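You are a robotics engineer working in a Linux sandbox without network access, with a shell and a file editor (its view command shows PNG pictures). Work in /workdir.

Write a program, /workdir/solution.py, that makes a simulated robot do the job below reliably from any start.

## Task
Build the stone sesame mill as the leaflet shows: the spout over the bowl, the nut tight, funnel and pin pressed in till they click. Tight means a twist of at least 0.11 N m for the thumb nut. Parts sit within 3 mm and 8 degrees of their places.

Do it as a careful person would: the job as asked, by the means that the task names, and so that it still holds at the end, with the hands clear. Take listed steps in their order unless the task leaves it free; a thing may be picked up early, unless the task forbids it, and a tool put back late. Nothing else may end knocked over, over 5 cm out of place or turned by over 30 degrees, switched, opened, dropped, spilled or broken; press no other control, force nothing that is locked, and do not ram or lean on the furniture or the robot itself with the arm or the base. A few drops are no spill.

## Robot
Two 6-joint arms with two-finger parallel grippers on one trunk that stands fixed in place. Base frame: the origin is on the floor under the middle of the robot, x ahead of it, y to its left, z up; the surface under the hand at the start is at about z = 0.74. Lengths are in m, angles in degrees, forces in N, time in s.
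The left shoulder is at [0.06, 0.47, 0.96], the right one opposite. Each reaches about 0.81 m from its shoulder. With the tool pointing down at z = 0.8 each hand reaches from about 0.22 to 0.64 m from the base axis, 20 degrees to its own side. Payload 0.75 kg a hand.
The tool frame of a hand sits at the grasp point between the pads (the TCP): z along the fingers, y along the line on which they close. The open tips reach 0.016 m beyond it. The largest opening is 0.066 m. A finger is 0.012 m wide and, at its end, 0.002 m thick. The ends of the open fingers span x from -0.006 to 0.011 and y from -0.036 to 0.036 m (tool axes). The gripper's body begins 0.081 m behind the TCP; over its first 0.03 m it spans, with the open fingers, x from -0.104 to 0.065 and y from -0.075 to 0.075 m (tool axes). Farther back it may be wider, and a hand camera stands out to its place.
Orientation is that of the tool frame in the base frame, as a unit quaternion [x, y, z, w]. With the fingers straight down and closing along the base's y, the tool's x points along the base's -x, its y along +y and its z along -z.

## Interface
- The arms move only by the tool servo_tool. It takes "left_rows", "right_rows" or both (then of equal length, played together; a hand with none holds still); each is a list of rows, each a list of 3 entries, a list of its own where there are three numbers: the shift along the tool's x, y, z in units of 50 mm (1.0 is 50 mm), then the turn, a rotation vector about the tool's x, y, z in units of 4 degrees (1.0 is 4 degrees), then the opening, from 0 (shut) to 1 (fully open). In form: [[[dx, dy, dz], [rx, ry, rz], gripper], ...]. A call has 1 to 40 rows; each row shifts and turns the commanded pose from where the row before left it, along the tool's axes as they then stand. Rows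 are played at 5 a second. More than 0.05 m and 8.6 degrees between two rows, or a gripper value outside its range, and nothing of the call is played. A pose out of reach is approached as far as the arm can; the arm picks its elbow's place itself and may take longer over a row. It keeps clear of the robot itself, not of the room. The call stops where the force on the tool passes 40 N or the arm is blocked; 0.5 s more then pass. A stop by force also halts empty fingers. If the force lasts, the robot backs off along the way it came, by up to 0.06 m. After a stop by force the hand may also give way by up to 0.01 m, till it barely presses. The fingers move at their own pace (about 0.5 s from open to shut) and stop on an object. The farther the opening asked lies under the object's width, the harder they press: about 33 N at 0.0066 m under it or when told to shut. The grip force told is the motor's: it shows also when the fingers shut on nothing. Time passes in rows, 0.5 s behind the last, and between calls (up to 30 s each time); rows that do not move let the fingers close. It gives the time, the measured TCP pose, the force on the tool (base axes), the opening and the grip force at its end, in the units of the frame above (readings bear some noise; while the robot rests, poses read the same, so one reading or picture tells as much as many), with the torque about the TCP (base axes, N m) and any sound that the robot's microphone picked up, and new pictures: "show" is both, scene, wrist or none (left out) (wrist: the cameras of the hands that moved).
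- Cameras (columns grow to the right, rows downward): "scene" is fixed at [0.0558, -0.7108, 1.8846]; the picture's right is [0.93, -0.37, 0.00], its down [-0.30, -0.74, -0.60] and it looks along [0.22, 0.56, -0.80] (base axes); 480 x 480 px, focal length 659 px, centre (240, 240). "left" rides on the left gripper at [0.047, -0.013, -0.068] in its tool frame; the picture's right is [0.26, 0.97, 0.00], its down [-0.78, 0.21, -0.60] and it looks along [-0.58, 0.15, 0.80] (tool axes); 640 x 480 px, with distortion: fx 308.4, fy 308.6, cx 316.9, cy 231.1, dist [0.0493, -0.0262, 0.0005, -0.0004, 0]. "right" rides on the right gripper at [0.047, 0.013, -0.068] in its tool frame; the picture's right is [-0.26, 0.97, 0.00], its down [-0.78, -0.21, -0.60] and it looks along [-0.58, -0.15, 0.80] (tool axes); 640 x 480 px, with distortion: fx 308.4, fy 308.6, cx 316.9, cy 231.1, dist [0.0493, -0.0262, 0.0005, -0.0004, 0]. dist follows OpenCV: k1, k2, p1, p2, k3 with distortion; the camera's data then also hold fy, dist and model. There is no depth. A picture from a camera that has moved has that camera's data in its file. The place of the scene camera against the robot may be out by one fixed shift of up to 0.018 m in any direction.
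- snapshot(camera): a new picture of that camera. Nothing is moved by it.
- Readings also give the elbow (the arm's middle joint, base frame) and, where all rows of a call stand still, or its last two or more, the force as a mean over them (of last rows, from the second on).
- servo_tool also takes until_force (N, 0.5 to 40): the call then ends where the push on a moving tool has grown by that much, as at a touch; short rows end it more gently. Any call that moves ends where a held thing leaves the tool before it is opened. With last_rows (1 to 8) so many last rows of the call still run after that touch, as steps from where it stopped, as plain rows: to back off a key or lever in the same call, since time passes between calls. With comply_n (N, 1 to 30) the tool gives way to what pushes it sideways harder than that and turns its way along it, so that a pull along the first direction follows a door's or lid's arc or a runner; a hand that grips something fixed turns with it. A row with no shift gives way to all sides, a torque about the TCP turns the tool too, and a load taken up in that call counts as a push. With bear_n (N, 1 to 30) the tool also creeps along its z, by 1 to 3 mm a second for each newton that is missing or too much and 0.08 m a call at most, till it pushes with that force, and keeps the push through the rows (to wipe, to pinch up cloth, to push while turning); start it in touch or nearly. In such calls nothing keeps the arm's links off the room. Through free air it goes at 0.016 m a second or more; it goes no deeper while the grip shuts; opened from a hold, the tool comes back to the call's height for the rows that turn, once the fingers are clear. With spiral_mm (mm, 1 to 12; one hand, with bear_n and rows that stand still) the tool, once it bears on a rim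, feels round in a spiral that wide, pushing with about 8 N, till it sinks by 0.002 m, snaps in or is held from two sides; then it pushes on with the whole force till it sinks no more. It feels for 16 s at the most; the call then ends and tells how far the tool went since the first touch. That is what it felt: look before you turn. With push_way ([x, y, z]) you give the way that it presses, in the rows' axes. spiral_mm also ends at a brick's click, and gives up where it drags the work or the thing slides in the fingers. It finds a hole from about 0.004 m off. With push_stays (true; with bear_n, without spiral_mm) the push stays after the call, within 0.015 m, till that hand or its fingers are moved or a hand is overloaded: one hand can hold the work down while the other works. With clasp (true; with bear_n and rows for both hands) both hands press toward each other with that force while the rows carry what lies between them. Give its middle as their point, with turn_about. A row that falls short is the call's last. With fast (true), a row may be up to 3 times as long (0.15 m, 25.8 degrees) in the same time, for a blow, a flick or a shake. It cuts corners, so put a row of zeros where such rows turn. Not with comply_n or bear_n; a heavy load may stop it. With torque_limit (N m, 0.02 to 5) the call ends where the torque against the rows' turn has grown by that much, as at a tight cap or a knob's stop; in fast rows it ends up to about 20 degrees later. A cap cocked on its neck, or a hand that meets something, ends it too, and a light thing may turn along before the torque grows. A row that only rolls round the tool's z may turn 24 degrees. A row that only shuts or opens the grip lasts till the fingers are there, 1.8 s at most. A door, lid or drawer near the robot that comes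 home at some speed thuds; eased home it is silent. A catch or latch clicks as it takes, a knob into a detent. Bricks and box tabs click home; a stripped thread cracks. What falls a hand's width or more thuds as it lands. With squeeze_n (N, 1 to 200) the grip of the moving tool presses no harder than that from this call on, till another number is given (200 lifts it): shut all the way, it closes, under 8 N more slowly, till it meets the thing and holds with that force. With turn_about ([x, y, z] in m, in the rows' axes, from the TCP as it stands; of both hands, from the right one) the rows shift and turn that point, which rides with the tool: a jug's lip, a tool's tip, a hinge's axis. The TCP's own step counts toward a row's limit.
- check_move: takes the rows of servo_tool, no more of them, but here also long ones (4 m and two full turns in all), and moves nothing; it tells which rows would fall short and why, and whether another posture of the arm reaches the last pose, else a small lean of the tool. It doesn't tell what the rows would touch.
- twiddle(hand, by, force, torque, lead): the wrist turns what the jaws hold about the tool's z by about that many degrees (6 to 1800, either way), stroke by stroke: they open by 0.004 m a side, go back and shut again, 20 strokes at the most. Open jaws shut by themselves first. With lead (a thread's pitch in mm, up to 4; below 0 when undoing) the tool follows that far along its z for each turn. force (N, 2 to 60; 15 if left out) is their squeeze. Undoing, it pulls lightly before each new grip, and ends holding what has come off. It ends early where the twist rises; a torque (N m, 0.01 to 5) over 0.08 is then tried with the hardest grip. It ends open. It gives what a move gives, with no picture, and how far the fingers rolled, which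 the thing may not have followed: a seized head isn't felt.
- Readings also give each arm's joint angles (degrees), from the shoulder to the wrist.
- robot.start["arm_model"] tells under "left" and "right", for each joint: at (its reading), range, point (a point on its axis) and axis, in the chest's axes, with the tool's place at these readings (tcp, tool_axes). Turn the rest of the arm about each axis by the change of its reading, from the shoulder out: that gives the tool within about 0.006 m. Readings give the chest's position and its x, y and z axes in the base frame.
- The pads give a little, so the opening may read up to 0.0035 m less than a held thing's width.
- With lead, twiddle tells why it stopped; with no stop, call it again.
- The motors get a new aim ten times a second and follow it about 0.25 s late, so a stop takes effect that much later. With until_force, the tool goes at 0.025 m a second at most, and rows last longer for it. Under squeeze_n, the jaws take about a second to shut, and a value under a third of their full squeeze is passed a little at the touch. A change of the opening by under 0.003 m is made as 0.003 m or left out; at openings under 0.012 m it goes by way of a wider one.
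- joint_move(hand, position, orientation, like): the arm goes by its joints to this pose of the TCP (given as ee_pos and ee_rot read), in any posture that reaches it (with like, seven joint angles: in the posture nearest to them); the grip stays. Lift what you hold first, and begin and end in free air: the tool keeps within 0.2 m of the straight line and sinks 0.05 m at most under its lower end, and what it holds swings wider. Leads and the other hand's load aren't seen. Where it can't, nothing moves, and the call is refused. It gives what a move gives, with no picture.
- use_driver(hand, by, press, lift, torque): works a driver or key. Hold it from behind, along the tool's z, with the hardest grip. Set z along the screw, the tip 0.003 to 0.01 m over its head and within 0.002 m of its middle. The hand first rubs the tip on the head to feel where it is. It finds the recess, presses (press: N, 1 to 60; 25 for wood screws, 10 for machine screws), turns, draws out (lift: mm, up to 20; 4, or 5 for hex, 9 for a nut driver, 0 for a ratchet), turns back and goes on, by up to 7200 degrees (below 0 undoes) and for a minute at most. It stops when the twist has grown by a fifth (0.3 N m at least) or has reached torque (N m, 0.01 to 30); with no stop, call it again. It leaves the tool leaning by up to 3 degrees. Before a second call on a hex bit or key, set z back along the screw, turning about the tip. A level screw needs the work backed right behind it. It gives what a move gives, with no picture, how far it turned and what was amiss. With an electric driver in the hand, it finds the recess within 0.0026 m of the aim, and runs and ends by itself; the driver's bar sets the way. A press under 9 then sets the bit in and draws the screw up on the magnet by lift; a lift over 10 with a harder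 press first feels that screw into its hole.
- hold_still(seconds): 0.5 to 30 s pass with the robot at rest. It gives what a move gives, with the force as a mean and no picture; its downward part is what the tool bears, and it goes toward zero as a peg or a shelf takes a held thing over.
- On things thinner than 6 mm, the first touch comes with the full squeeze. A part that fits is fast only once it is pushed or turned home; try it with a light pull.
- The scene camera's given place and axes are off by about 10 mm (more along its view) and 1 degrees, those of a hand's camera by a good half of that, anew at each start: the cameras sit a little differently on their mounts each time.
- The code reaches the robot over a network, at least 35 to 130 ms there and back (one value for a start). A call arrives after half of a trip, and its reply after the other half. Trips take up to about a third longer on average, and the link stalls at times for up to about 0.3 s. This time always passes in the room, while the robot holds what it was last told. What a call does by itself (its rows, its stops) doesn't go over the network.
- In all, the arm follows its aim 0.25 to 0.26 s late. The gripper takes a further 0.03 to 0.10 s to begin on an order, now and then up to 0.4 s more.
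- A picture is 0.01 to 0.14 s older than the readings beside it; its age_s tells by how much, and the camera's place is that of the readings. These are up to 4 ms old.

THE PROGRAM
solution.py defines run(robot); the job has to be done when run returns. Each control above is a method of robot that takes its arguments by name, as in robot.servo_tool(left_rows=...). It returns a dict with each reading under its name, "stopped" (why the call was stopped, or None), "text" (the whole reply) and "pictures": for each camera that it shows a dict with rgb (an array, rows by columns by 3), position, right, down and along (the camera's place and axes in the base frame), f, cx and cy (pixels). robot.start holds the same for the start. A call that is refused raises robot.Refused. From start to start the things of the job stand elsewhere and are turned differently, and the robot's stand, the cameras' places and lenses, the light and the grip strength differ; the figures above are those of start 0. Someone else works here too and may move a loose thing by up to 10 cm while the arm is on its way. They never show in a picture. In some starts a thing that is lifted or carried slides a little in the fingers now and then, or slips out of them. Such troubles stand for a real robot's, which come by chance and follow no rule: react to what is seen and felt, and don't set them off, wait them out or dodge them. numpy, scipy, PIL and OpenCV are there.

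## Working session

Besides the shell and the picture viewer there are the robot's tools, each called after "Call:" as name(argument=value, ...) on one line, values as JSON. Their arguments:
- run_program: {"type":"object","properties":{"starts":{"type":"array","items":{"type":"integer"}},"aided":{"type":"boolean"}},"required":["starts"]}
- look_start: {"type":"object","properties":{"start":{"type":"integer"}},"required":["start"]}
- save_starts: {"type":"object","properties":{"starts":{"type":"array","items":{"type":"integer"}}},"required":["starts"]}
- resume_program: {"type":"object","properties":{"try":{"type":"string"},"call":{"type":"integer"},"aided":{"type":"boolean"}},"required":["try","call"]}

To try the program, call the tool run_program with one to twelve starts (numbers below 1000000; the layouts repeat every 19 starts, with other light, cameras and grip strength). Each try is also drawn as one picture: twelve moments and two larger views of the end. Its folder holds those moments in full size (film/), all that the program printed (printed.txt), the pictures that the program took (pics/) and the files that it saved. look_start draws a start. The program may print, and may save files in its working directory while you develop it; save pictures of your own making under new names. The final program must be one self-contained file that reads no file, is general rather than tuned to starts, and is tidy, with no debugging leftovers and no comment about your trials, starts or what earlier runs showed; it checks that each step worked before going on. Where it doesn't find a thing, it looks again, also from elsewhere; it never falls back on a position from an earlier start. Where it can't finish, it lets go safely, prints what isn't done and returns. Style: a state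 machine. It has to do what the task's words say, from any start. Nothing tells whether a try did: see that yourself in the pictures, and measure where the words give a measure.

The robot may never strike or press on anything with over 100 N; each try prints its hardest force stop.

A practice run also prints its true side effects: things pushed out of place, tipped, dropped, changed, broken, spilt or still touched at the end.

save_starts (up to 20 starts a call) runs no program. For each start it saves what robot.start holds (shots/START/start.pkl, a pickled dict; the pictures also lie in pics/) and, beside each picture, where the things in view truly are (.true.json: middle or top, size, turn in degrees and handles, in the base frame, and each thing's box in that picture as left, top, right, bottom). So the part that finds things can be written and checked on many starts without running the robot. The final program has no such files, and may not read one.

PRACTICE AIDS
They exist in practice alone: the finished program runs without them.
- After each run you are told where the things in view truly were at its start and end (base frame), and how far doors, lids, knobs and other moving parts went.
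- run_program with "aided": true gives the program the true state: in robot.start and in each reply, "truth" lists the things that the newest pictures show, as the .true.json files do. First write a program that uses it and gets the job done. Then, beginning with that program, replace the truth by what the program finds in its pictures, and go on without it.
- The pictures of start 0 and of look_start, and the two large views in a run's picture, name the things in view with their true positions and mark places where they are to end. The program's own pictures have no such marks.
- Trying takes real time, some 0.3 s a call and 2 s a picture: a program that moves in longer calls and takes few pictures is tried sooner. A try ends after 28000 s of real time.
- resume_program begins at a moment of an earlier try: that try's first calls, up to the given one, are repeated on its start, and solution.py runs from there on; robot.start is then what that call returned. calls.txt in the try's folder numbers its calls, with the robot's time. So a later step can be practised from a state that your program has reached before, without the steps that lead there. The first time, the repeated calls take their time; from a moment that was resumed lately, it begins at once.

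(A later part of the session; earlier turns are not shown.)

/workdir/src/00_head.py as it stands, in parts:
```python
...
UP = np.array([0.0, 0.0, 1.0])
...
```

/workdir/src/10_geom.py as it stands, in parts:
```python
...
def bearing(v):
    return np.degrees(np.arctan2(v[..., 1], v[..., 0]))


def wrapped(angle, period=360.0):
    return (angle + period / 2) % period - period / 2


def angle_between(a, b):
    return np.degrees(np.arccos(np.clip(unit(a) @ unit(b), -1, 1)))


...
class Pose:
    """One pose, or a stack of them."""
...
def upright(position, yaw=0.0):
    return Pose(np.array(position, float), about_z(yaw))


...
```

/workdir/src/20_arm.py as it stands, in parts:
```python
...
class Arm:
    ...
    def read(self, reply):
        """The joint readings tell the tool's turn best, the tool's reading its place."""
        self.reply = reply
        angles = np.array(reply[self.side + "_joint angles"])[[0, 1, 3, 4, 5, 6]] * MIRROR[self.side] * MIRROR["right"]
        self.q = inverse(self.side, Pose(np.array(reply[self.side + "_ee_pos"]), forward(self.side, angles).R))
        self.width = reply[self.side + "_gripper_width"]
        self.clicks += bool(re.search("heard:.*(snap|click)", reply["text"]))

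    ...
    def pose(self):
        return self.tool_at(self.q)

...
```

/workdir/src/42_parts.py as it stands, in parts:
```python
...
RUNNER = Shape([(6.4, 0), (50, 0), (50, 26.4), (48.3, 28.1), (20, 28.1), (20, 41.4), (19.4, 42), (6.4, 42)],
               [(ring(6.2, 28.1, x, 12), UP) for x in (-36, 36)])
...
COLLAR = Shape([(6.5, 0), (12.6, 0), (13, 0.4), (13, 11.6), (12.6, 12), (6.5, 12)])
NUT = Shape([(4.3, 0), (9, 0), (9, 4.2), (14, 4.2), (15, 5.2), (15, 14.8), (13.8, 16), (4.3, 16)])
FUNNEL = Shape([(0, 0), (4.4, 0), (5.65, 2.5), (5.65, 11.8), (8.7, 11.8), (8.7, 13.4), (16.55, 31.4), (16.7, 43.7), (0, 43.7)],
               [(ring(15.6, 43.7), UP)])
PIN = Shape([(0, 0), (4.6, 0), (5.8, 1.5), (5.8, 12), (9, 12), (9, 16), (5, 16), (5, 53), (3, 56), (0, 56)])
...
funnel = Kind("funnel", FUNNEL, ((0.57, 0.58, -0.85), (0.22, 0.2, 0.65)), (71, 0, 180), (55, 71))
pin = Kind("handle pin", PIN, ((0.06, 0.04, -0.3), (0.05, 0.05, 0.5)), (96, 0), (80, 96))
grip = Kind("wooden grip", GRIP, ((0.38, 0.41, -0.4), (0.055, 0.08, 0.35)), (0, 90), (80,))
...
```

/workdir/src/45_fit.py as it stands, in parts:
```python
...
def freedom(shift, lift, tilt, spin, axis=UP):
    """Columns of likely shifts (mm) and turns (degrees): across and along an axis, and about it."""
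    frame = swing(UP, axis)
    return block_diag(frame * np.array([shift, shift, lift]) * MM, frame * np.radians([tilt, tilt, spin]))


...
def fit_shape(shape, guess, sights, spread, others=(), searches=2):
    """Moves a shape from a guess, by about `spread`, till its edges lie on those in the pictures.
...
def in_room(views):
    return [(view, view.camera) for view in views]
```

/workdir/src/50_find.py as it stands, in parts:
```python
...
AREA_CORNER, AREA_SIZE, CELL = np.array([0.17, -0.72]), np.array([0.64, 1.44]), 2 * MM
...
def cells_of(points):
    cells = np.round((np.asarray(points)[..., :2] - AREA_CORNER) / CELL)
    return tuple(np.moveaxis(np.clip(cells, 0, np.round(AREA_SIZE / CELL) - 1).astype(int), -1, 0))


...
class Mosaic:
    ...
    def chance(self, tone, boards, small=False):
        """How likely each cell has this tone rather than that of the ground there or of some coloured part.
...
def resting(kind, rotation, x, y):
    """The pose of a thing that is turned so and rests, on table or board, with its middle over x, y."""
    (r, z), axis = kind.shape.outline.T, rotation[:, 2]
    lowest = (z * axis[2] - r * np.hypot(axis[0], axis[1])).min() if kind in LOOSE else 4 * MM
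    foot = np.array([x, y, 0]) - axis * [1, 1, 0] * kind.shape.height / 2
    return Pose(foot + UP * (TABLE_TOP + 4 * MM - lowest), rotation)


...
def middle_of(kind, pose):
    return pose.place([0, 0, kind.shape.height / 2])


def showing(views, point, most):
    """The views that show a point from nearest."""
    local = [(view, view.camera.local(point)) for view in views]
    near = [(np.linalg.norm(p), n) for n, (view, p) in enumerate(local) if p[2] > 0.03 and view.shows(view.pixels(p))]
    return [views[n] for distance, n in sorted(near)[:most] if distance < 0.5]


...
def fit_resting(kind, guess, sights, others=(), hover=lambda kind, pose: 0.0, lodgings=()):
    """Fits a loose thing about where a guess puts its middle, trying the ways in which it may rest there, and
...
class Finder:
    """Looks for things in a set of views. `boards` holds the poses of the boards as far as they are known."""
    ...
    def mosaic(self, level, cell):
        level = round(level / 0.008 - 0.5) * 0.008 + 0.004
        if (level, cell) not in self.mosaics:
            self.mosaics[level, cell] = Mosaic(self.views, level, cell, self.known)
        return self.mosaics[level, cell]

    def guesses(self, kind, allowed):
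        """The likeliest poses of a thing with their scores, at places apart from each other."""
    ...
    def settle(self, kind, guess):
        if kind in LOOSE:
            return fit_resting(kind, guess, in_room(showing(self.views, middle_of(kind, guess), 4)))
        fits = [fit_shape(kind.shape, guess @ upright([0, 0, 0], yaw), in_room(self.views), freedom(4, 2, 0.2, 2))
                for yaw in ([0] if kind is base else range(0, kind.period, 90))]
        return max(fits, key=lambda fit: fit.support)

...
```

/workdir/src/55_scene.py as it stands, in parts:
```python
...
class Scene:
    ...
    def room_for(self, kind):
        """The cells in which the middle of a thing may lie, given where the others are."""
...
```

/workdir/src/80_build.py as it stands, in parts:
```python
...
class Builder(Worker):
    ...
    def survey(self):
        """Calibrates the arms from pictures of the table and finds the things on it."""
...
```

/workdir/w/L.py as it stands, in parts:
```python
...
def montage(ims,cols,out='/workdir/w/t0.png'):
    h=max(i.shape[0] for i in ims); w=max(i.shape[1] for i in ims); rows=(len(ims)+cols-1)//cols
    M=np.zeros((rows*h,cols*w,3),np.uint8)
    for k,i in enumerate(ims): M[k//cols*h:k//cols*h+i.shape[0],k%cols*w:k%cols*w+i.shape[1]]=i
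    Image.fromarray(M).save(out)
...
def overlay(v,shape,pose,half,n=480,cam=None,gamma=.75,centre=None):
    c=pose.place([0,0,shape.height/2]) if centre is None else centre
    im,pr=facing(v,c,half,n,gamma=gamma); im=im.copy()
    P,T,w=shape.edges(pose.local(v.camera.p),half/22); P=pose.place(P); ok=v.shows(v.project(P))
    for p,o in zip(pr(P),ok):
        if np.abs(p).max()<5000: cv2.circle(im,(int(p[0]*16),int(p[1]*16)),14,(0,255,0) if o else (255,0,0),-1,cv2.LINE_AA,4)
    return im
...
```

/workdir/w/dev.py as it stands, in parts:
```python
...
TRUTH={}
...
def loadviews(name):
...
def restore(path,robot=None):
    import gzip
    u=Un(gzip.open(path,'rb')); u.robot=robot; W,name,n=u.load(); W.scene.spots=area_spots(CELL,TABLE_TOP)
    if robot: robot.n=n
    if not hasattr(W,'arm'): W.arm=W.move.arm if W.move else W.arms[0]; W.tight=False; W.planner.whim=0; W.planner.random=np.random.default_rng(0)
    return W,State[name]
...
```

```bash
cd /workdir; awk '/^PUSH handle pin/{f=1} f{print}' runs/033_start58/log.txt | grep -vE '^CHOOSE|^RECOVER|      down' | sed -n 10,60p | cut -c1-220; echo; awk '/^PUSH handle pin/{f=1} f{print}' runs/033_start59/log.txt | grep -E '^[A-Z]|turned|aligned|TRUTH' | grep -vE '^CHOOSE|^RECOVER' | tail -42 | cut -c1-170
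```

```text
TROUBLE the handle pin has slid in the fingers
CARRY handle pin n 725 t 1421
      over lag [-2.4 -2.2  1.2] dq [-0.29 -0.65  0.85  0.45 -0.21  0.07] F [-2.4, -0.2, 2.7] M [0.25, -0.07, 0.0] w 8.6 n 726
   in hand sup 0.35/0.37 [-8.8  0.1 36. ] moved [ 0.7 -0.   0.6] [0.4 3.5 0.1] wide [ 1.1 -0.1 -0.9] [0.2 2.5 0. ] w 8.6
   swivelled sup 0.64 [ 3.2  0.1 -1.8] [-0.   8.4 -0. ]
LOWER handle pin n 727 t 1425
      h 21.2 stuck 0 lag [-0.6  0.4 -3.2] dq [ 0.11  0.52 -0.24 -0.11  0.19  0.48] F [16.4, 7.9, -6.6] M [-0.2, 0.17, -0.09] w 8.6 n 728
      h 6.5 stuck 0 lag [0.9 0.2 7.2] dq [ 0.03 -0.9   0.17 -0.08  0.26  0.16] F [-5.8, -0.5, 13.2] M [-0.16, 0.31, -0.21] w 8.6 n 729
      h 6.2 stuck 1 lag [ 1.1  1.2 11.1] dq [ 0.23 -1.32  0.21 -0.33  0.57  0.18] F [-14.5, -3.5, 18.3] M [-0.1, 0.14, -0.2] w 8.6 n 730
      h 5.1 stuck 2 lag [ 0.3  2.5 10. ] dq [ 0.4  -1.13  0.11 -0.3   0.7   0.28] F [-12.7, -1.9, 18.4] M [-0.22, 0.14, -0.11] w 8.6 n 731
      h 1.1 stuck 0 lag [-0.1  5.5  6. ] dq [ 0.69 -0.73  0.13 -0.22  0.18  0.33] F [-9.3, -1.7, 12.0] M [-0.05, 0.0, -0.01] w 8.6 n 732
      h 1.1 stuck 1 lag [-0.1  5.4  6. ] dq [ 0.68 -0.74  0.15 -0.22  0.17  0.32] F [-9.2, -0.6, 13.3] M [-0.02, -0.02, 0.03] w 8.6 n 733
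RELEASE handle pin n 733 t 1432
      eased lag [-0.1  5.5  1. ] dq [ 0.69 -0.17  0.14 -0.31 -0.34  0.38] F [-5.3, -0.6, 7.3] M [0.11, -0.22, 0.13] w 8.6 n 734
LOCATE handle pin n 736 t 1434
   inspect handle pin right sup 0.13 moved [-0.2  1.9 -1.7] tilt 4 yaw 89.6  hover -0.2 [ 0.5405 -0.3697  0.7775] [0.534, -0.365, 0.779] -55.0
   seek handle pin [([0.543, -0.367, 0.772], 0.378, 0.16, 0.098)]
   inspect handle pin right sup 0.20 moved [ 1.2  1.3 -0.8] tilt 14 yaw 0.9  hover -6.0 [ 0.5441 -0.3658  0.7717] [0.534, -0.365, 0.779] -55.0
   seek handle pin [([0.352, 0.339, 0.754], 0.277, 0.16, 0.083), ([0.307, 0.504, 0.752], 0.195, 0.16, 0.069), ([0.578, 0.017, 0.75], 0.211, 0.14, 0.066), ([0.462, 0.029, 0.752], 0.135, 0.17, 0.063)]
   inspect handle pin left sup 0.14 moved [-2.8  4.   2. ] tilt 94 yaw -177.5  hover 5.4 [0.3494 0.3432 0.7557] [0.534, -0.365, 0.779] -55.0
   inspect handle pin left sup 0.14 moved [-0.8  0.6 -5.2] tilt 77 yaw -3.5  hover -5.0 [0.3064 0.5045 0.7469] [0.534, -0.365, 0.779] -55.0
   inspect handle pin left sup 0.15 moved [-1.1  1.  -6.3] tilt 96 yaw 169.4  hover -3.7 [0.5765 0.0182 0.7436] [0.534, -0.365, 0.779] -55.0
   inspect handle pin left sup 0.15 moved [-6.8 -8.3 -7.1] tilt 89 yaw -118.9  hover -3.9 [0.4554 0.0205 0.745 ] [0.534, -0.365, 0.779] -55.0
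TROUBLE the handle pin isn't found
FIND_MILL handle pin n 808 t 1544
   refit base sup 0.45 n 160 moved [-0.1  0.1  0.1] [0.  0.2 0. ]
LOCATE handle pin n 859 t 1613
   on seat sup 0.23 [-2.6  0.1 -4.1] tilt 11.1
   inspect handle pin right sup 0.58 moved [   1.7    0.4 -135.6] tilt 79 yaw 59.4  hover 0.5 [ 0.5164 -0.0885  0.7523] [0.534, -0.365, 0.779] -55.0
PLAN handle pin n 868 t 1626
TROUBLE no grasp takes the handle pin to its place
LOCATE handle pin n 868 t 1626
   inspect handle pin right sup 0.22 moved [ 1.4 -1.5 -0.2] tilt 96 yaw 85.3  hover 4.4 [ 0.5178 -0.09    0.7521] [0.534, -0.365, 0.779] -55.0
   seek handle pin [([0.577, -0.182, 0.754], 0.048, 0.2, 0.043), ([0.481, 0.029, 0.751], 0.046, 0.2, 0.043), ([0.587, -0.09, 0.751], 0.06, 0.15, 0.037), ([0.44, -0.192, 0.758], 0.029, 0.21, 0.036)]
   seek handle pin [([0.55, -0.359, 0.753], 0.473, 0.22, 0.153), ([0.352, 0.34, 0.755], 0.25, 0.15, 0.076), ([0.307, 0.504, 0.753], 0.201, 0.15, 0.069), ([0.591, 0.018, 0.753], 0.216, 0.14, 0.065)]
   inspect handle pin right sup 0.13 moved [-1.5  0.1 10.5] tilt 83 yaw 81.0  hover 2.7 [ 0.5483 -0.359   0.7631] [0.534, -0.365, 0.779] -55.0
   inspect handle pin left sup 0.14 moved [-1.8  3.2  0.9] tilt 90 yaw 74.9  hover 6.5 [0.3501 0.3434 0.7555] [0.534, -0.365, 0.779] -55.0
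   inspect handle pin left sup 0.15 moved [3.6 1.5 1. ] tilt 79 yaw -99.8  hover 1.9 [0.3105 0.5051 0.7538] [0.534, -0.365, 0.779] -55.0
   inspect handle pin right sup 0.00 moved [0. 0. 0.] tilt 96 yaw -78.7  hover 5.5 [0.5908 0.0179 0.7532] [0.534, -0.365, 0.779] -55.0
PLAN handle pin n 931 t 1719
TROUBLE no grasp takes the handle pin to its place
LOCATE handle pin n 932 t 1722
   inspect handle pin right sup 0.26 moved [2.5 6.4 4.7] tilt 73 yaw -59.6  hover 3.5 [ 0.5203 -0.0837  0.7568] [0.534, -0.365, 0.779] -55.0
   seek handle pin [([0.577, -0.182, 0.756], 0.057, 0.23, 0.055), ([0.472, 0.029, 0.752], 0.047, 0.24, 0.052), ([0.598, -0.08, 0.753], 0.067, 0.16, 0.043), ([0.439, -0.194, 0.755], 0.03, 0.22, 0.037)]
   inspect handle pin right sup 0.18 moved [-1.5  0.7  3. ] tilt 93 yaw -101.9  hover 10.8 [ 0.5759 -0.1816  0.7593] [0.534, -0.365, 0.779] -55.0
   inspect handle pin left sup 0.18 moved [ 6.  -4.6 -7.9] tilt 83 yaw 174.5  hover -6.9 [0.4785 0.0247 0.7439] [0.534, -0.365, 0.779] -55.0
   seek handle pin [([0.294, -0.144, 0.741], 0.097, 0.3, 0.094), ([0.378, -0.248, 0.746], 0.11, 0.19, 0.065), ([0.462, 0.028, 0.755], 0.092, 0.2, 0.062), ([0.38, -0.474, 0.746], 0.08, 0.21, 0.059)]
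   inspect handle pin right sup 0.14 moved [-3.1  2.4  1.3] tilt 97 yaw 95.9  hover -6.1 [ 0.2909 -0.1411  0.7419] [0.534, -0.365, 0.779] -55.0
   inspect handle pin right sup 0.14 moved [6.6 0.5 9.5] tilt 82 yaw -23.3  hover -4.6 [ 0.3851 -0.2479  0.7556] [0.534, -0.365, 0.779] -55.0
   inspect handle pin left sup 0.17 moved [ 0.2 -0.8 -9.9] tilt 95 yaw 171.4  hover -3.3 [0.4624 0.0271 0.7446] [0.534, -0.365, 0.779] -55.0
   inspect handle pin right sup 0.13 moved [ 4.5 -3.3 10.2] tilt 81 yaw 0.9  hover 0.6 [ 0.3849 -0.4768  0.7563] [0.534, -0.365, 0.779] -55.0

LOCATE wooden grip n 984 t 1802
PLAN wooden grip n 988 t 1809
AIM wooden grip n 988 t 1810
PICK wooden grip n 992 t 1816
CARRY wooden grip n 1002 t 1828
ENTER wooden grip n 1005 t 1834
TROUBLE the wooden grip has slid in the fingers
CARRY wooden grip n 1076 t 1936
LOWER wooden grip n 1078 t 1941
RELEASE wooden grip n 1080 t 1945
LOCATE wooden grip n 1083 t 1949
PLAN wooden grip n 1099 t 1978
AIM wooden grip n 1099 t 1978
PICK wooden grip n 1103 t 1984
CARRY wooden grip n 1114 t 1999
ENTER wooden grip n 1118 t 2013
TROUBLE the wooden grip doesn't go on
CARRY wooden grip n 1197 t 2151
LOWER wooden grip n 1200 t 2164
RELEASE wooden grip n 1202 t 2167
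LOCATE wooden grip n 1205 t 2170
PLAN wooden grip n 1209 t 2178
AIM wooden grip n 1209 t 2178
PICK wooden grip n 1213 t 2184
CARRY wooden grip n 1226 t 2197
ENTER wooden grip n 1230 t 2207
TROUBLE the wooden grip doesn't go on
CARRY wooden grip n 1306 t 2332
LOWER wooden grip n 1309 t 2341
RELEASE wooden grip n 1311 t 2344
LOCATE wooden grip n 1314 t 2349
PLAN wooden grip n 1319 t 2360
AIM wooden grip n 1319 t 2361
PICK wooden grip n 1323 t 2367
CARRY wooden grip n 1333 t 2379
ENTER wooden grip n 1337 t 2389
LOWER wooden grip n 1425 t 2539
RELEASE wooden grip n 1428 t 2548
VERIFY wooden grip n 1431 t 2553
   TRUTH base [0.523, 0.019, 0.826] -94.0 0 | runner stone [  1.  -0. 125.] yaw -8 tilt 0 | wooden grip [ 35.  -5. 159.] yaw -164 tilt 2
FINISH  n 1436 t 2560
   TRUTH base [0.523, 0.019, 0.826] -94.0 0 | sesame bowl [109.   0.  39.] yaw -36 tilt 0 | catch pan [14. -0. 74.] yaw -1 tilt 0 | furrowed millstone [-0. -0. 98.] yaw 1
```

```bash
cd /workdir; awk '/^LOCATE handle pin n 844/{f=1} f{print}' runs/033_start59/log.txt | grep -vE '^CHOOSE|^RECOVER|      down' | head -75 | cut -c1-200
```

```text
LOCATE handle pin n 844 t 1589
   inspect handle pin right sup 0.17 moved [  7.3  -2.2 -11.5] tilt 97 yaw -126.0  hover -0.4 [ 0.5419 -0.0068  0.7475] [0.518, 0.018, 0.89] -180.0
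   seek handle pin [([0.477, 0.143, 0.75], 0.093, 0.25, 0.075), ([0.592, -0.079, 0.757], 0.081, 0.21, 0.06), ([0.443, 0.087, 0.746], 0.042, 0.27, 0.056), ([0.447, -0.066, 0.748], 0.052, 0.2, 0.046)]
   inspect handle pin left sup 0.11 moved [-5.8  5.5 10. ] tilt 86 yaw 2.4  hover 10.5 [0.4711 0.1484 0.7603] [0.518, 0.018, 0.89] -180.0
   inspect handle pin right sup 0.19 moved [-0.6 -1.1  1. ] tilt 90 yaw 164.8  hover 9.4 [ 0.5914 -0.0802  0.7583] [0.518, 0.018, 0.89] -180.0
   inspect handle pin left sup 0.12 moved [2.4 2.  9.4] tilt 96 yaw -96.3  hover 8.1 [0.4452 0.0893 0.7556] [0.518, 0.018, 0.89] -180.0
   seek handle pin [([0.462, 0.129, 0.748], 0.106, 0.19, 0.061), ([0.376, -0.392, 0.77], 0.117, 0.16, 0.055), ([0.615, -0.395, 0.746], 0.095, 0.17, 0.052), ([0.31, 0.606, 0.745], 0.136, 0.13, 0.049)]
   inspect handle pin left sup 0.19 moved [ 0.8 -3.2 -3.7] tilt 91 yaw 84.2  hover -3.9 [0.4628 0.1261 0.7448] [0.518, 0.018, 0.89] -180.0
   inspect handle pin right sup 0.13 moved [  1.2   1.8 -13.8] tilt 96 yaw 180.0  hover -0.8 [ 0.3776 -0.3906  0.7558] [0.518, 0.018, 0.89] -180.0
   inspect handle pin right sup 0.14 moved [-3.3  2.8 16.5] tilt 90 yaw 51.4  hover 5.2 [ 0.6121 -0.3925  0.763 ] [0.518, 0.018, 0.89] -180.0
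TROUBLE the handle pin isn't found
FIND_MILL handle pin n 923 t 1721
   refit base sup 0.37 n 150 moved [-0.   0.1 -0.1] [-0.1  0.2  0.1]
LOCATE handle pin n 974 t 1786
   on seat sup 0.34 [-2.5  1.2  1.2] tilt 2.0
VERIFY handle pin n 979 t 1795
   refit runner stone sup 0.44 n 184 moved [ 0.2 -1.4 -0.4] [ 0. -0. -0.]
   refit handle pin sup 0.32 n 116 moved [-3.1  2.5 -2.4] [ 0.4  1.6 -0. ]
   TRUTH base [0.523, 0.019, 0.826] -94.0 0 | runner stone [  1.  -0. 125.] yaw -9 tilt 0 | handle pin [ 36.  -5. 150.] yaw -86 tilt 3
   turned by -1.3
LOCATE wooden grip n 984 t 1802
   inspect wooden grip right sup 0.49 moved [-0.1 -0.2 -0.4] tilt 1 yaw 0.2  hover -0.7 [ 0.4729 -0.3457  0.7716] [0.465, -0.35, 0.771] -155.0
PLAN wooden grip n 988 t 1809
   move 5.8 right True lean 45 [-3.1 -1.8 40.8]
AIM wooden grip n 988 t 1810
   refit handle pin sup 0.32 n 134 moved [-1.2  2.  -1.4] [0.1 2.2 0. ]
PICK wooden grip n 992 t 1816
   refit base sup 0.41 n 70 moved [ 0.2 -1.1  0.2] [ 0.  -0.1 -0.3]
   refit wooden grip sup 0.51 n 60 moved [-0.6 -1.   0.7] [-0.4 -0.   0. ]
   refit wooden grip sup 0.47 n 182 moved [-0.  -0.1  0.2] [-0.1  0.1 -0. ]
   refit wooden grip sup 0.46 n 271 moved [ 0.  -0.2  0.4] [-0.1 -0.   0. ]
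      shut lag [0.7 0.7 0.6] dq [ 0.07  0.01 -0.06  0.29  0.08 -0.02] F [-4.6, 0.0, 1.9] M [0.01, 0.0, -0.06] w 21.1 n 1000
   in hand sup 0.41/0.43 [27.4  0.  31. ] moved [-0.3  0.4  0.2] [-0.2  0.3  0.2] wide [ 0.2  0.2 -0.8] [ 0.   3.8 -0.2] w 21.1
CARRY wooden grip n 1002 t 1828
      over lag [-3.7  1.3 -6.7] dq [ 0.16  0.41  0.1   0.53  0.6  -0.66] F [-14.0, -13.3, -3.0] M [0.19, -0.08, -0.08] w 21.1 n 1003
   in hand sup 0.50/0.51 [27.4  0.  31. ] moved [-0.3  0.6  0.4] [-0.6 -0.1  0.5] wide [-0.4  0.7  0.5] [-0.8 -0.8  0.6] w 21.1
   refit base sup 0.44 n 71 moved [ 0.2 -1.2  0.2] [ 0.  -0.1 -0.4]
ENTER wooden grip n 1005 t 1834
      probe 0 0 h 41.7 lag [0.5 2.1 9.7] dq [-0.04 -0.35 -0.81  0.63  0.39 -0.24] F [4.3, 4.7, 11.5] M [-0.27, 0.21, 0.12] w 21.1 n 1014
   in hand sup 0.51/0.51 [27.4  0.  31. ] moved [ 0.5 -0.  -0.2] [ 0.7  0.6 -0.8] wide [ 1.1  0.6 -1.6] [-0.1  5.   0.7] w 21.1
      probe 0 0 h 40.0 lag [0.4 2.1 8. ] dq [ 0.09 -0.53 -0.    0.37 -0.65 -0.03] F [4.0, 3.1, 9.5] M [-0.22, 0.19, 0.12] w 20.8 n 1028
   in hand sup 0.49/0.59 [27.4  0.  31. ] moved [ 1.6  0.3 -2.8] [ 0.4  1.6 -0.7] wide [ 2.9  0.4 -4.2] [-0.2 10.  -0.3] w 20.8
      probe 1 0 h 41.2 lag [1.3 0.1 9.1] dq [-0.07 -0.6  -0.3  -0.07  0.1   0.45] F [1.1, 0.9, 10.5] M [-0.23, 0.18, 0.18] w 20.6 n 1036
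   in hand sup 0.57/0.52 [30.3  0.4 26.8] moved [ 0.5 -0.2 -1.1] [ 0.4  1.8 -0.7] wide [ 0.6 -0.2 -1.2] [ 0.1  2.3 -0.5] w 20.6
      probe -1 0 h 41.3 lag [ 2.3 -0.4  9.3] dq [-0.06 -0.59 -0.39 -1.2  -0.05  1.75] F [1.9, -1.1, 11.4] M [-0.22, 0.23, 0.23] w 20.6 n 1044
   in hand sup 0.54/0.55 [30.3  0.4 26.8] moved [ 0.6 -0.  -1.7] [ 0.2  1.3 -0.5] wide [ 0.8  0.7 -1.9] [-0.3  2.8  1.5] w 20.6
      probe 0 1 h 41.2 lag [0.4 1.1 9.2] dq [-0.01 -0.54 -0.47 -0.1   0.37  0.22] F [2.1, 1.0, 11.5] M [-0.24, 0.19, 0.23] w 20.6 n 1052
   in hand sup 0.48/0.53 [30.3  0.4 26.8] moved [ 0.7  0.8 -2.2] [-0.6  1.4  1.6] wide [ 1.4  0.1 -3.2] [0.1 5.5 0.3] w 20.6
      probe 0 -1 h 41.6 lag [1.8 0.9 9.6] dq [ 0.04 -0.49 -0.56 -1.1  -0.03  1.49] F [-0.4, -1.5, 9.9] M [-0.2, 0.24, 0.21] w 20.6 n 1057
   in hand sup 0.52/0.56 [30.3  0.4 26.8] moved [ 1.1  0.7 -2.9] [-0.2  3.7  1.6] wide [ 2.  -0.1 -4.4] [-0.1  8.4 -0.3] w 20.6
      probe 2 0 h 41.1 lag [0.6 1.  9.1] dq [ 0.05 -0.6  -0.17  0.26 -0.2   0.38] F [0.2, 0.5, 9.6] M [-0.19, 0.21, 0.24] w 20.6 n 1065
   in hand sup 0.52/0.49 [30.3  0.4 26.8] moved [ 1.   0.8 -3.1] [-0.4  2.6  1.7] wide [ 3.4  0.8 -7.9] [ 1.2 15.4  2.2] w 20.6
      probe -2 0 h 42.4 lag [ 0.9  1.  10.4] dq [ 0.01 -0.64 -0.43 -0.34  0.12  0.84] F [-0.3, -1.1, 9.9] M [-0.15, 0.18, 0.18] w 20.6 n 1073
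   in hand sup 0.47/0.57 [30.3  0.4 26.8] moved [ 0.9  0.8 -3. ] [-0.5  2.3  1.9] wide [ 3.3  0.6 -7.9] [ 0.8 15.3  1.6] w 20.6
TROUBLE the wooden grip has slid in the fingers
CARRY wooden grip n 1076 t 1936
      over lag [ 1.3  0.8 -0.6] dq [ 0.22 -0.35  0.43  0.56 -1.   -0.72] F [2.9, 0.1, 2.2] M [-0.32, 0.04, -0.07] w 20.6 n 1077
   in hand sup 0.44/0.40 [33.6  1.  18.9] moved [ 0.1  0.  -0. ] [-0.  -0.3  0. ] wide [-0.6 -0.5  1.7] [ 0.5 -3.5 -0.7] w 20.6
   swivelled sup 0.46 [ 0.5  0.2 -0.9] [-1.2  1.9 -0. ]
LOWER wooden grip n 1078 t 1941
      h 20.5 stuck 0 lag [0.7 1.  1.2] dq [ 0.11 -0.21  0.42  0.82 -0.18 -0.44] F [-6.9, 0.9, 5.4] M [0.23, 0.05, 0.23] w 20.6 n 1079
      h 0.9 stuck 0 lag [0.6 1.4 2.4] dq [ 0.16 -0.35  0.35  0.63 -0.04 -0.19] F [-8.3, 0.4, 7.3] M [0.06, 0.02, 0.17] w 20.6 n 1080
RELEASE wooden grip n 1080 t 1945
      eased lag [0.8 1.4 1. ] dq [ 0.17 -0.1   0.21  0.67 -0.07 -0.3 ] F [-7.1, 1.1, 6.4] M [0.02, -0.02, 0.1] w 20.6 n 1081
LOCATE wooden grip n 1083 t 1949
   inspect wooden grip right sup 0.25 moved [ -5.9   3.5 -13.5] tilt 89 yaw -160.2  hover -1.3 [ 0.467  -0.3423  0.7591] [0.447, -0.35, 0.759] -72.0
   seek wooden grip [([0.455, -0.346, 0.76], 0.924, 0.61, 0.586)]
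   inspect wooden grip right sup 0.56 moved [ 0.3  0.1 -0.3] tilt 89 yaw -159.3  hover -0.4 [ 0.4553 -0.3463  0.7599] [0.447, -0.35, 0.759] -72.0
PLAN wooden grip n 1099 t 1978
   move 5.3 right True lean 73 [-10.4   1.8  42.4]
AIM wooden grip n 1099 t 1978
   refit handle pin sup 0.27 n 142 moved [-0.9 -0.1 -0.1] [-1.5  0.6  0. ]
PICK wooden grip n 1103 t 1984
   refit base sup 0.40 n 70 moved [ 0.9 -1.   0.3] [ 0.  -0.1 -0.4]
   refit wooden grip sup 0.55 n 59 moved [-0.2 -0.7 -0.4] [ 0.1 -0.2 -0.7]
```

```bash
cd /workdir; export OMP_NUM_THREADS=1; cat > w/t14.py <<'E'
exec(open('/workdir/w/L.py').read())
import os,re
ims=[]
for d in sorted(glob.glob('runs/033_start*')+glob.glob('runs/030_start*')):
    if not os.path.exists(d+'/v.pkl'): continue
    log=open(d+'/log.txt').read()
    m=re.findall(r'VERIFY handle pin.*?TRUTH base \[.*?\] (\S+) .*?runner stone \[.*?\] yaw (\S+) tilt.*?handle pin (\[.*?\]).*?turned by (\S+)',log,re.S)
    m2=re.findall(r'VERIFY wooden grip.*?TRUTH base \[.*?\] (\S+) .*?runner stone \[.*?\] yaw (\S+) tilt',log,re.S)
    if not m or not m2: continue
    arms,V,D=loadviews(d+'/v.pkl'); K=D['keep']
    B=[Pose(*p) for n,p,i in K if n=='base'][-1]
    j=max(k for k in range(len(K)-1) if K[k][0]=='runner stone' and K[k+1][0]=='handle pin' and K[k][2]==K[k+1][2] and len(K[k][2])==2)
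    out=[]
    for vs in ([V[i] for i in K[j][2]],[V[i] for i in K[-1][2]]):
        R=upright(K[j][1][0],bearing(B.R[:,0])); oth=[(COLLAR,R@upright([0,0,.042])),(NUT,R@upright([0,0,.054])),(PIN,R@upright([.036,0,.0161]))]
        R=fit_shape(RUNNER,R,in_room(vs),freedom(1.5,1.5,.2,.5),oth,1).pose
        f=fit_shape(FUNNEL,R@upright([-.036,0,.0163]),in_room(vs),freedom(3,1,1,1),oth+[(RUNNER,R)],2)
        out.append('sup %.2f n %d yaw %.1f r %.1f'%(f.support,f.count,wrapped(bearing(R.p-middle_of(funnel,f.pose))-bearing(B.R[:,0])),1e3*np.hypot(*(R.p-middle_of(funnel,f.pose))[:2])))
        if d.endswith('59'): ims+=[overlay(v,PIN,Pose(*K[j+1][1]),.09,400) for v in vs]
    print(d[5:],'truth',m[-1][1],m[-1][2],'by pin',m[-1][3],'| by funnel',out[0],'| grip: truth',m2[-1][1],out[1])
montage(ims,4)
E
python w/t14.py
```

```text
033_start57 truth 0 [ 37.   0. 148.] by pin -0.3 | by funnel sup 0.53 n 101 yaw -0.4 r 36.2 | grip: truth -1 sup 0.43 n 90 yaw -1.0 r 35.9
033_start59 truth -9 [ 36.  -5. 150.] by pin -1.3 | by funnel sup 0.62 n 40 yaw -5.5 r 33.5 | grip: truth -8 sup 0.63 n 39 yaw -6.6 r 34.9
033_start62 truth 1 [ 36.  -1. 148.] by pin -0.1 | by funnel sup 0.49 n 15 yaw 0.3 r 36.9 | grip: truth 1 sup 0.42 n 34 yaw 0.2 r 36.5
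```

View /workdir/w/t0.png

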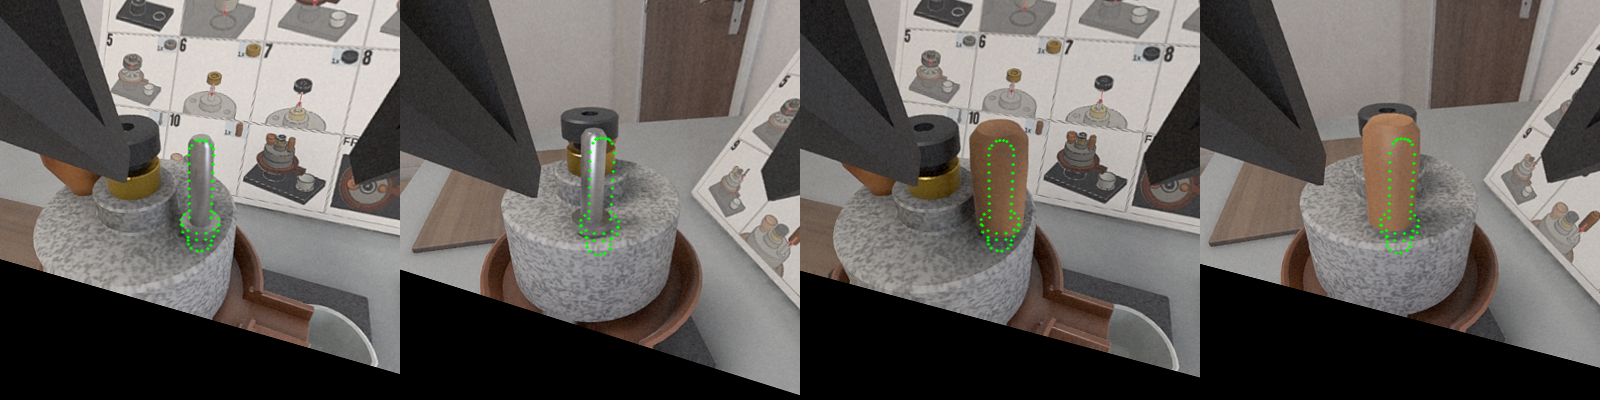

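```bash
cd /workdir; export OMP_NUM_THREADS=1; cat > w/t15.py <<'E'
exec(open('/workdir/w/L.py').read())
ims=[]
for run,true in (('50',[0.607,-0.231,0.756]),('54',[0.625,0.031,0.752]),('57',[0.613,-0.073,0.752])):
    arms,V,D=loadviews(f'runs/033_start{run}/survey.pkl'); V=V[:18]
    ck=sorted(glob.glob(f'runs/033_start{run}/ck/*_CHOOSE_.pkl'))[0]; W,s=restore(ck); S=W.scene
    for k in (funnel,grip,collar,nut,pin): S.poses.pop(k,None)
    F=Finder(V,S.boards); G=F.guesses(funnel,S.room_for(funnel))
    print(run,true,[(middle_of(funnel,g).round(3).tolist(),round(bearing(g.axis)),round(angle_between(g.axis,UP)),round(float(sc),2)) for g,sc in G[:3]])
    vs=showing(V,np.array(true),4); f=F.settle(funnel,G[0][0])
    ims+=[overlay(v,FUNNEL,G[0][0],.06,300,centre=true) for v in vs]+[np.zeros((300,300,3),np.uint8)]*(4-len(vs))
    m=F.mosaic(.756,CELL); i,j=cells_of(true); ch=m.chance(funnel.tone,S.boards,True)[i-30:i+30,j-30:j+30]
    ims.append(cv2.resize(np.uint8(np.dstack([ch]*3)*255),(300,300),interpolation=0))
    t=resting(funnel,G[0][0].R,*true[:2]); f2=fit_resting(funnel,t,in_room(vs)); print('   settled %.2f'%f.support,middle_of(funnel,f.pose).round(3),'from truth %.2f'%f2.support,middle_of(funnel,f2.pose).round(3),round(bearing(f2.pose.axis)))
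montage(ims,5)
E
python w/t15.py
```

```text
50 [0.607, -0.231, 0.756] [([0.58, -0.23, 0.766], 0, 0, 0.29)]
   settled 0.18 [ 0.583 -0.229  0.758] from truth 0.50 [ 0.608 -0.234  0.755] 171
54 [0.625, 0.031, 0.752] [([0.604, 0.032, 0.757], 20, 71, 0.2)]
   settled 0.16 [0.608 0.034 0.758] from truth 0.55 [0.627 0.031 0.753] 163
57 [0.613, -0.073, 0.752] [([0.596, -0.07, 0.757], 0, 71, 0.23)]
   settled 0.19 [ 0.599 -0.069  0.759] from truth 0.61 [ 0.615 -0.078  0.753] 127
```

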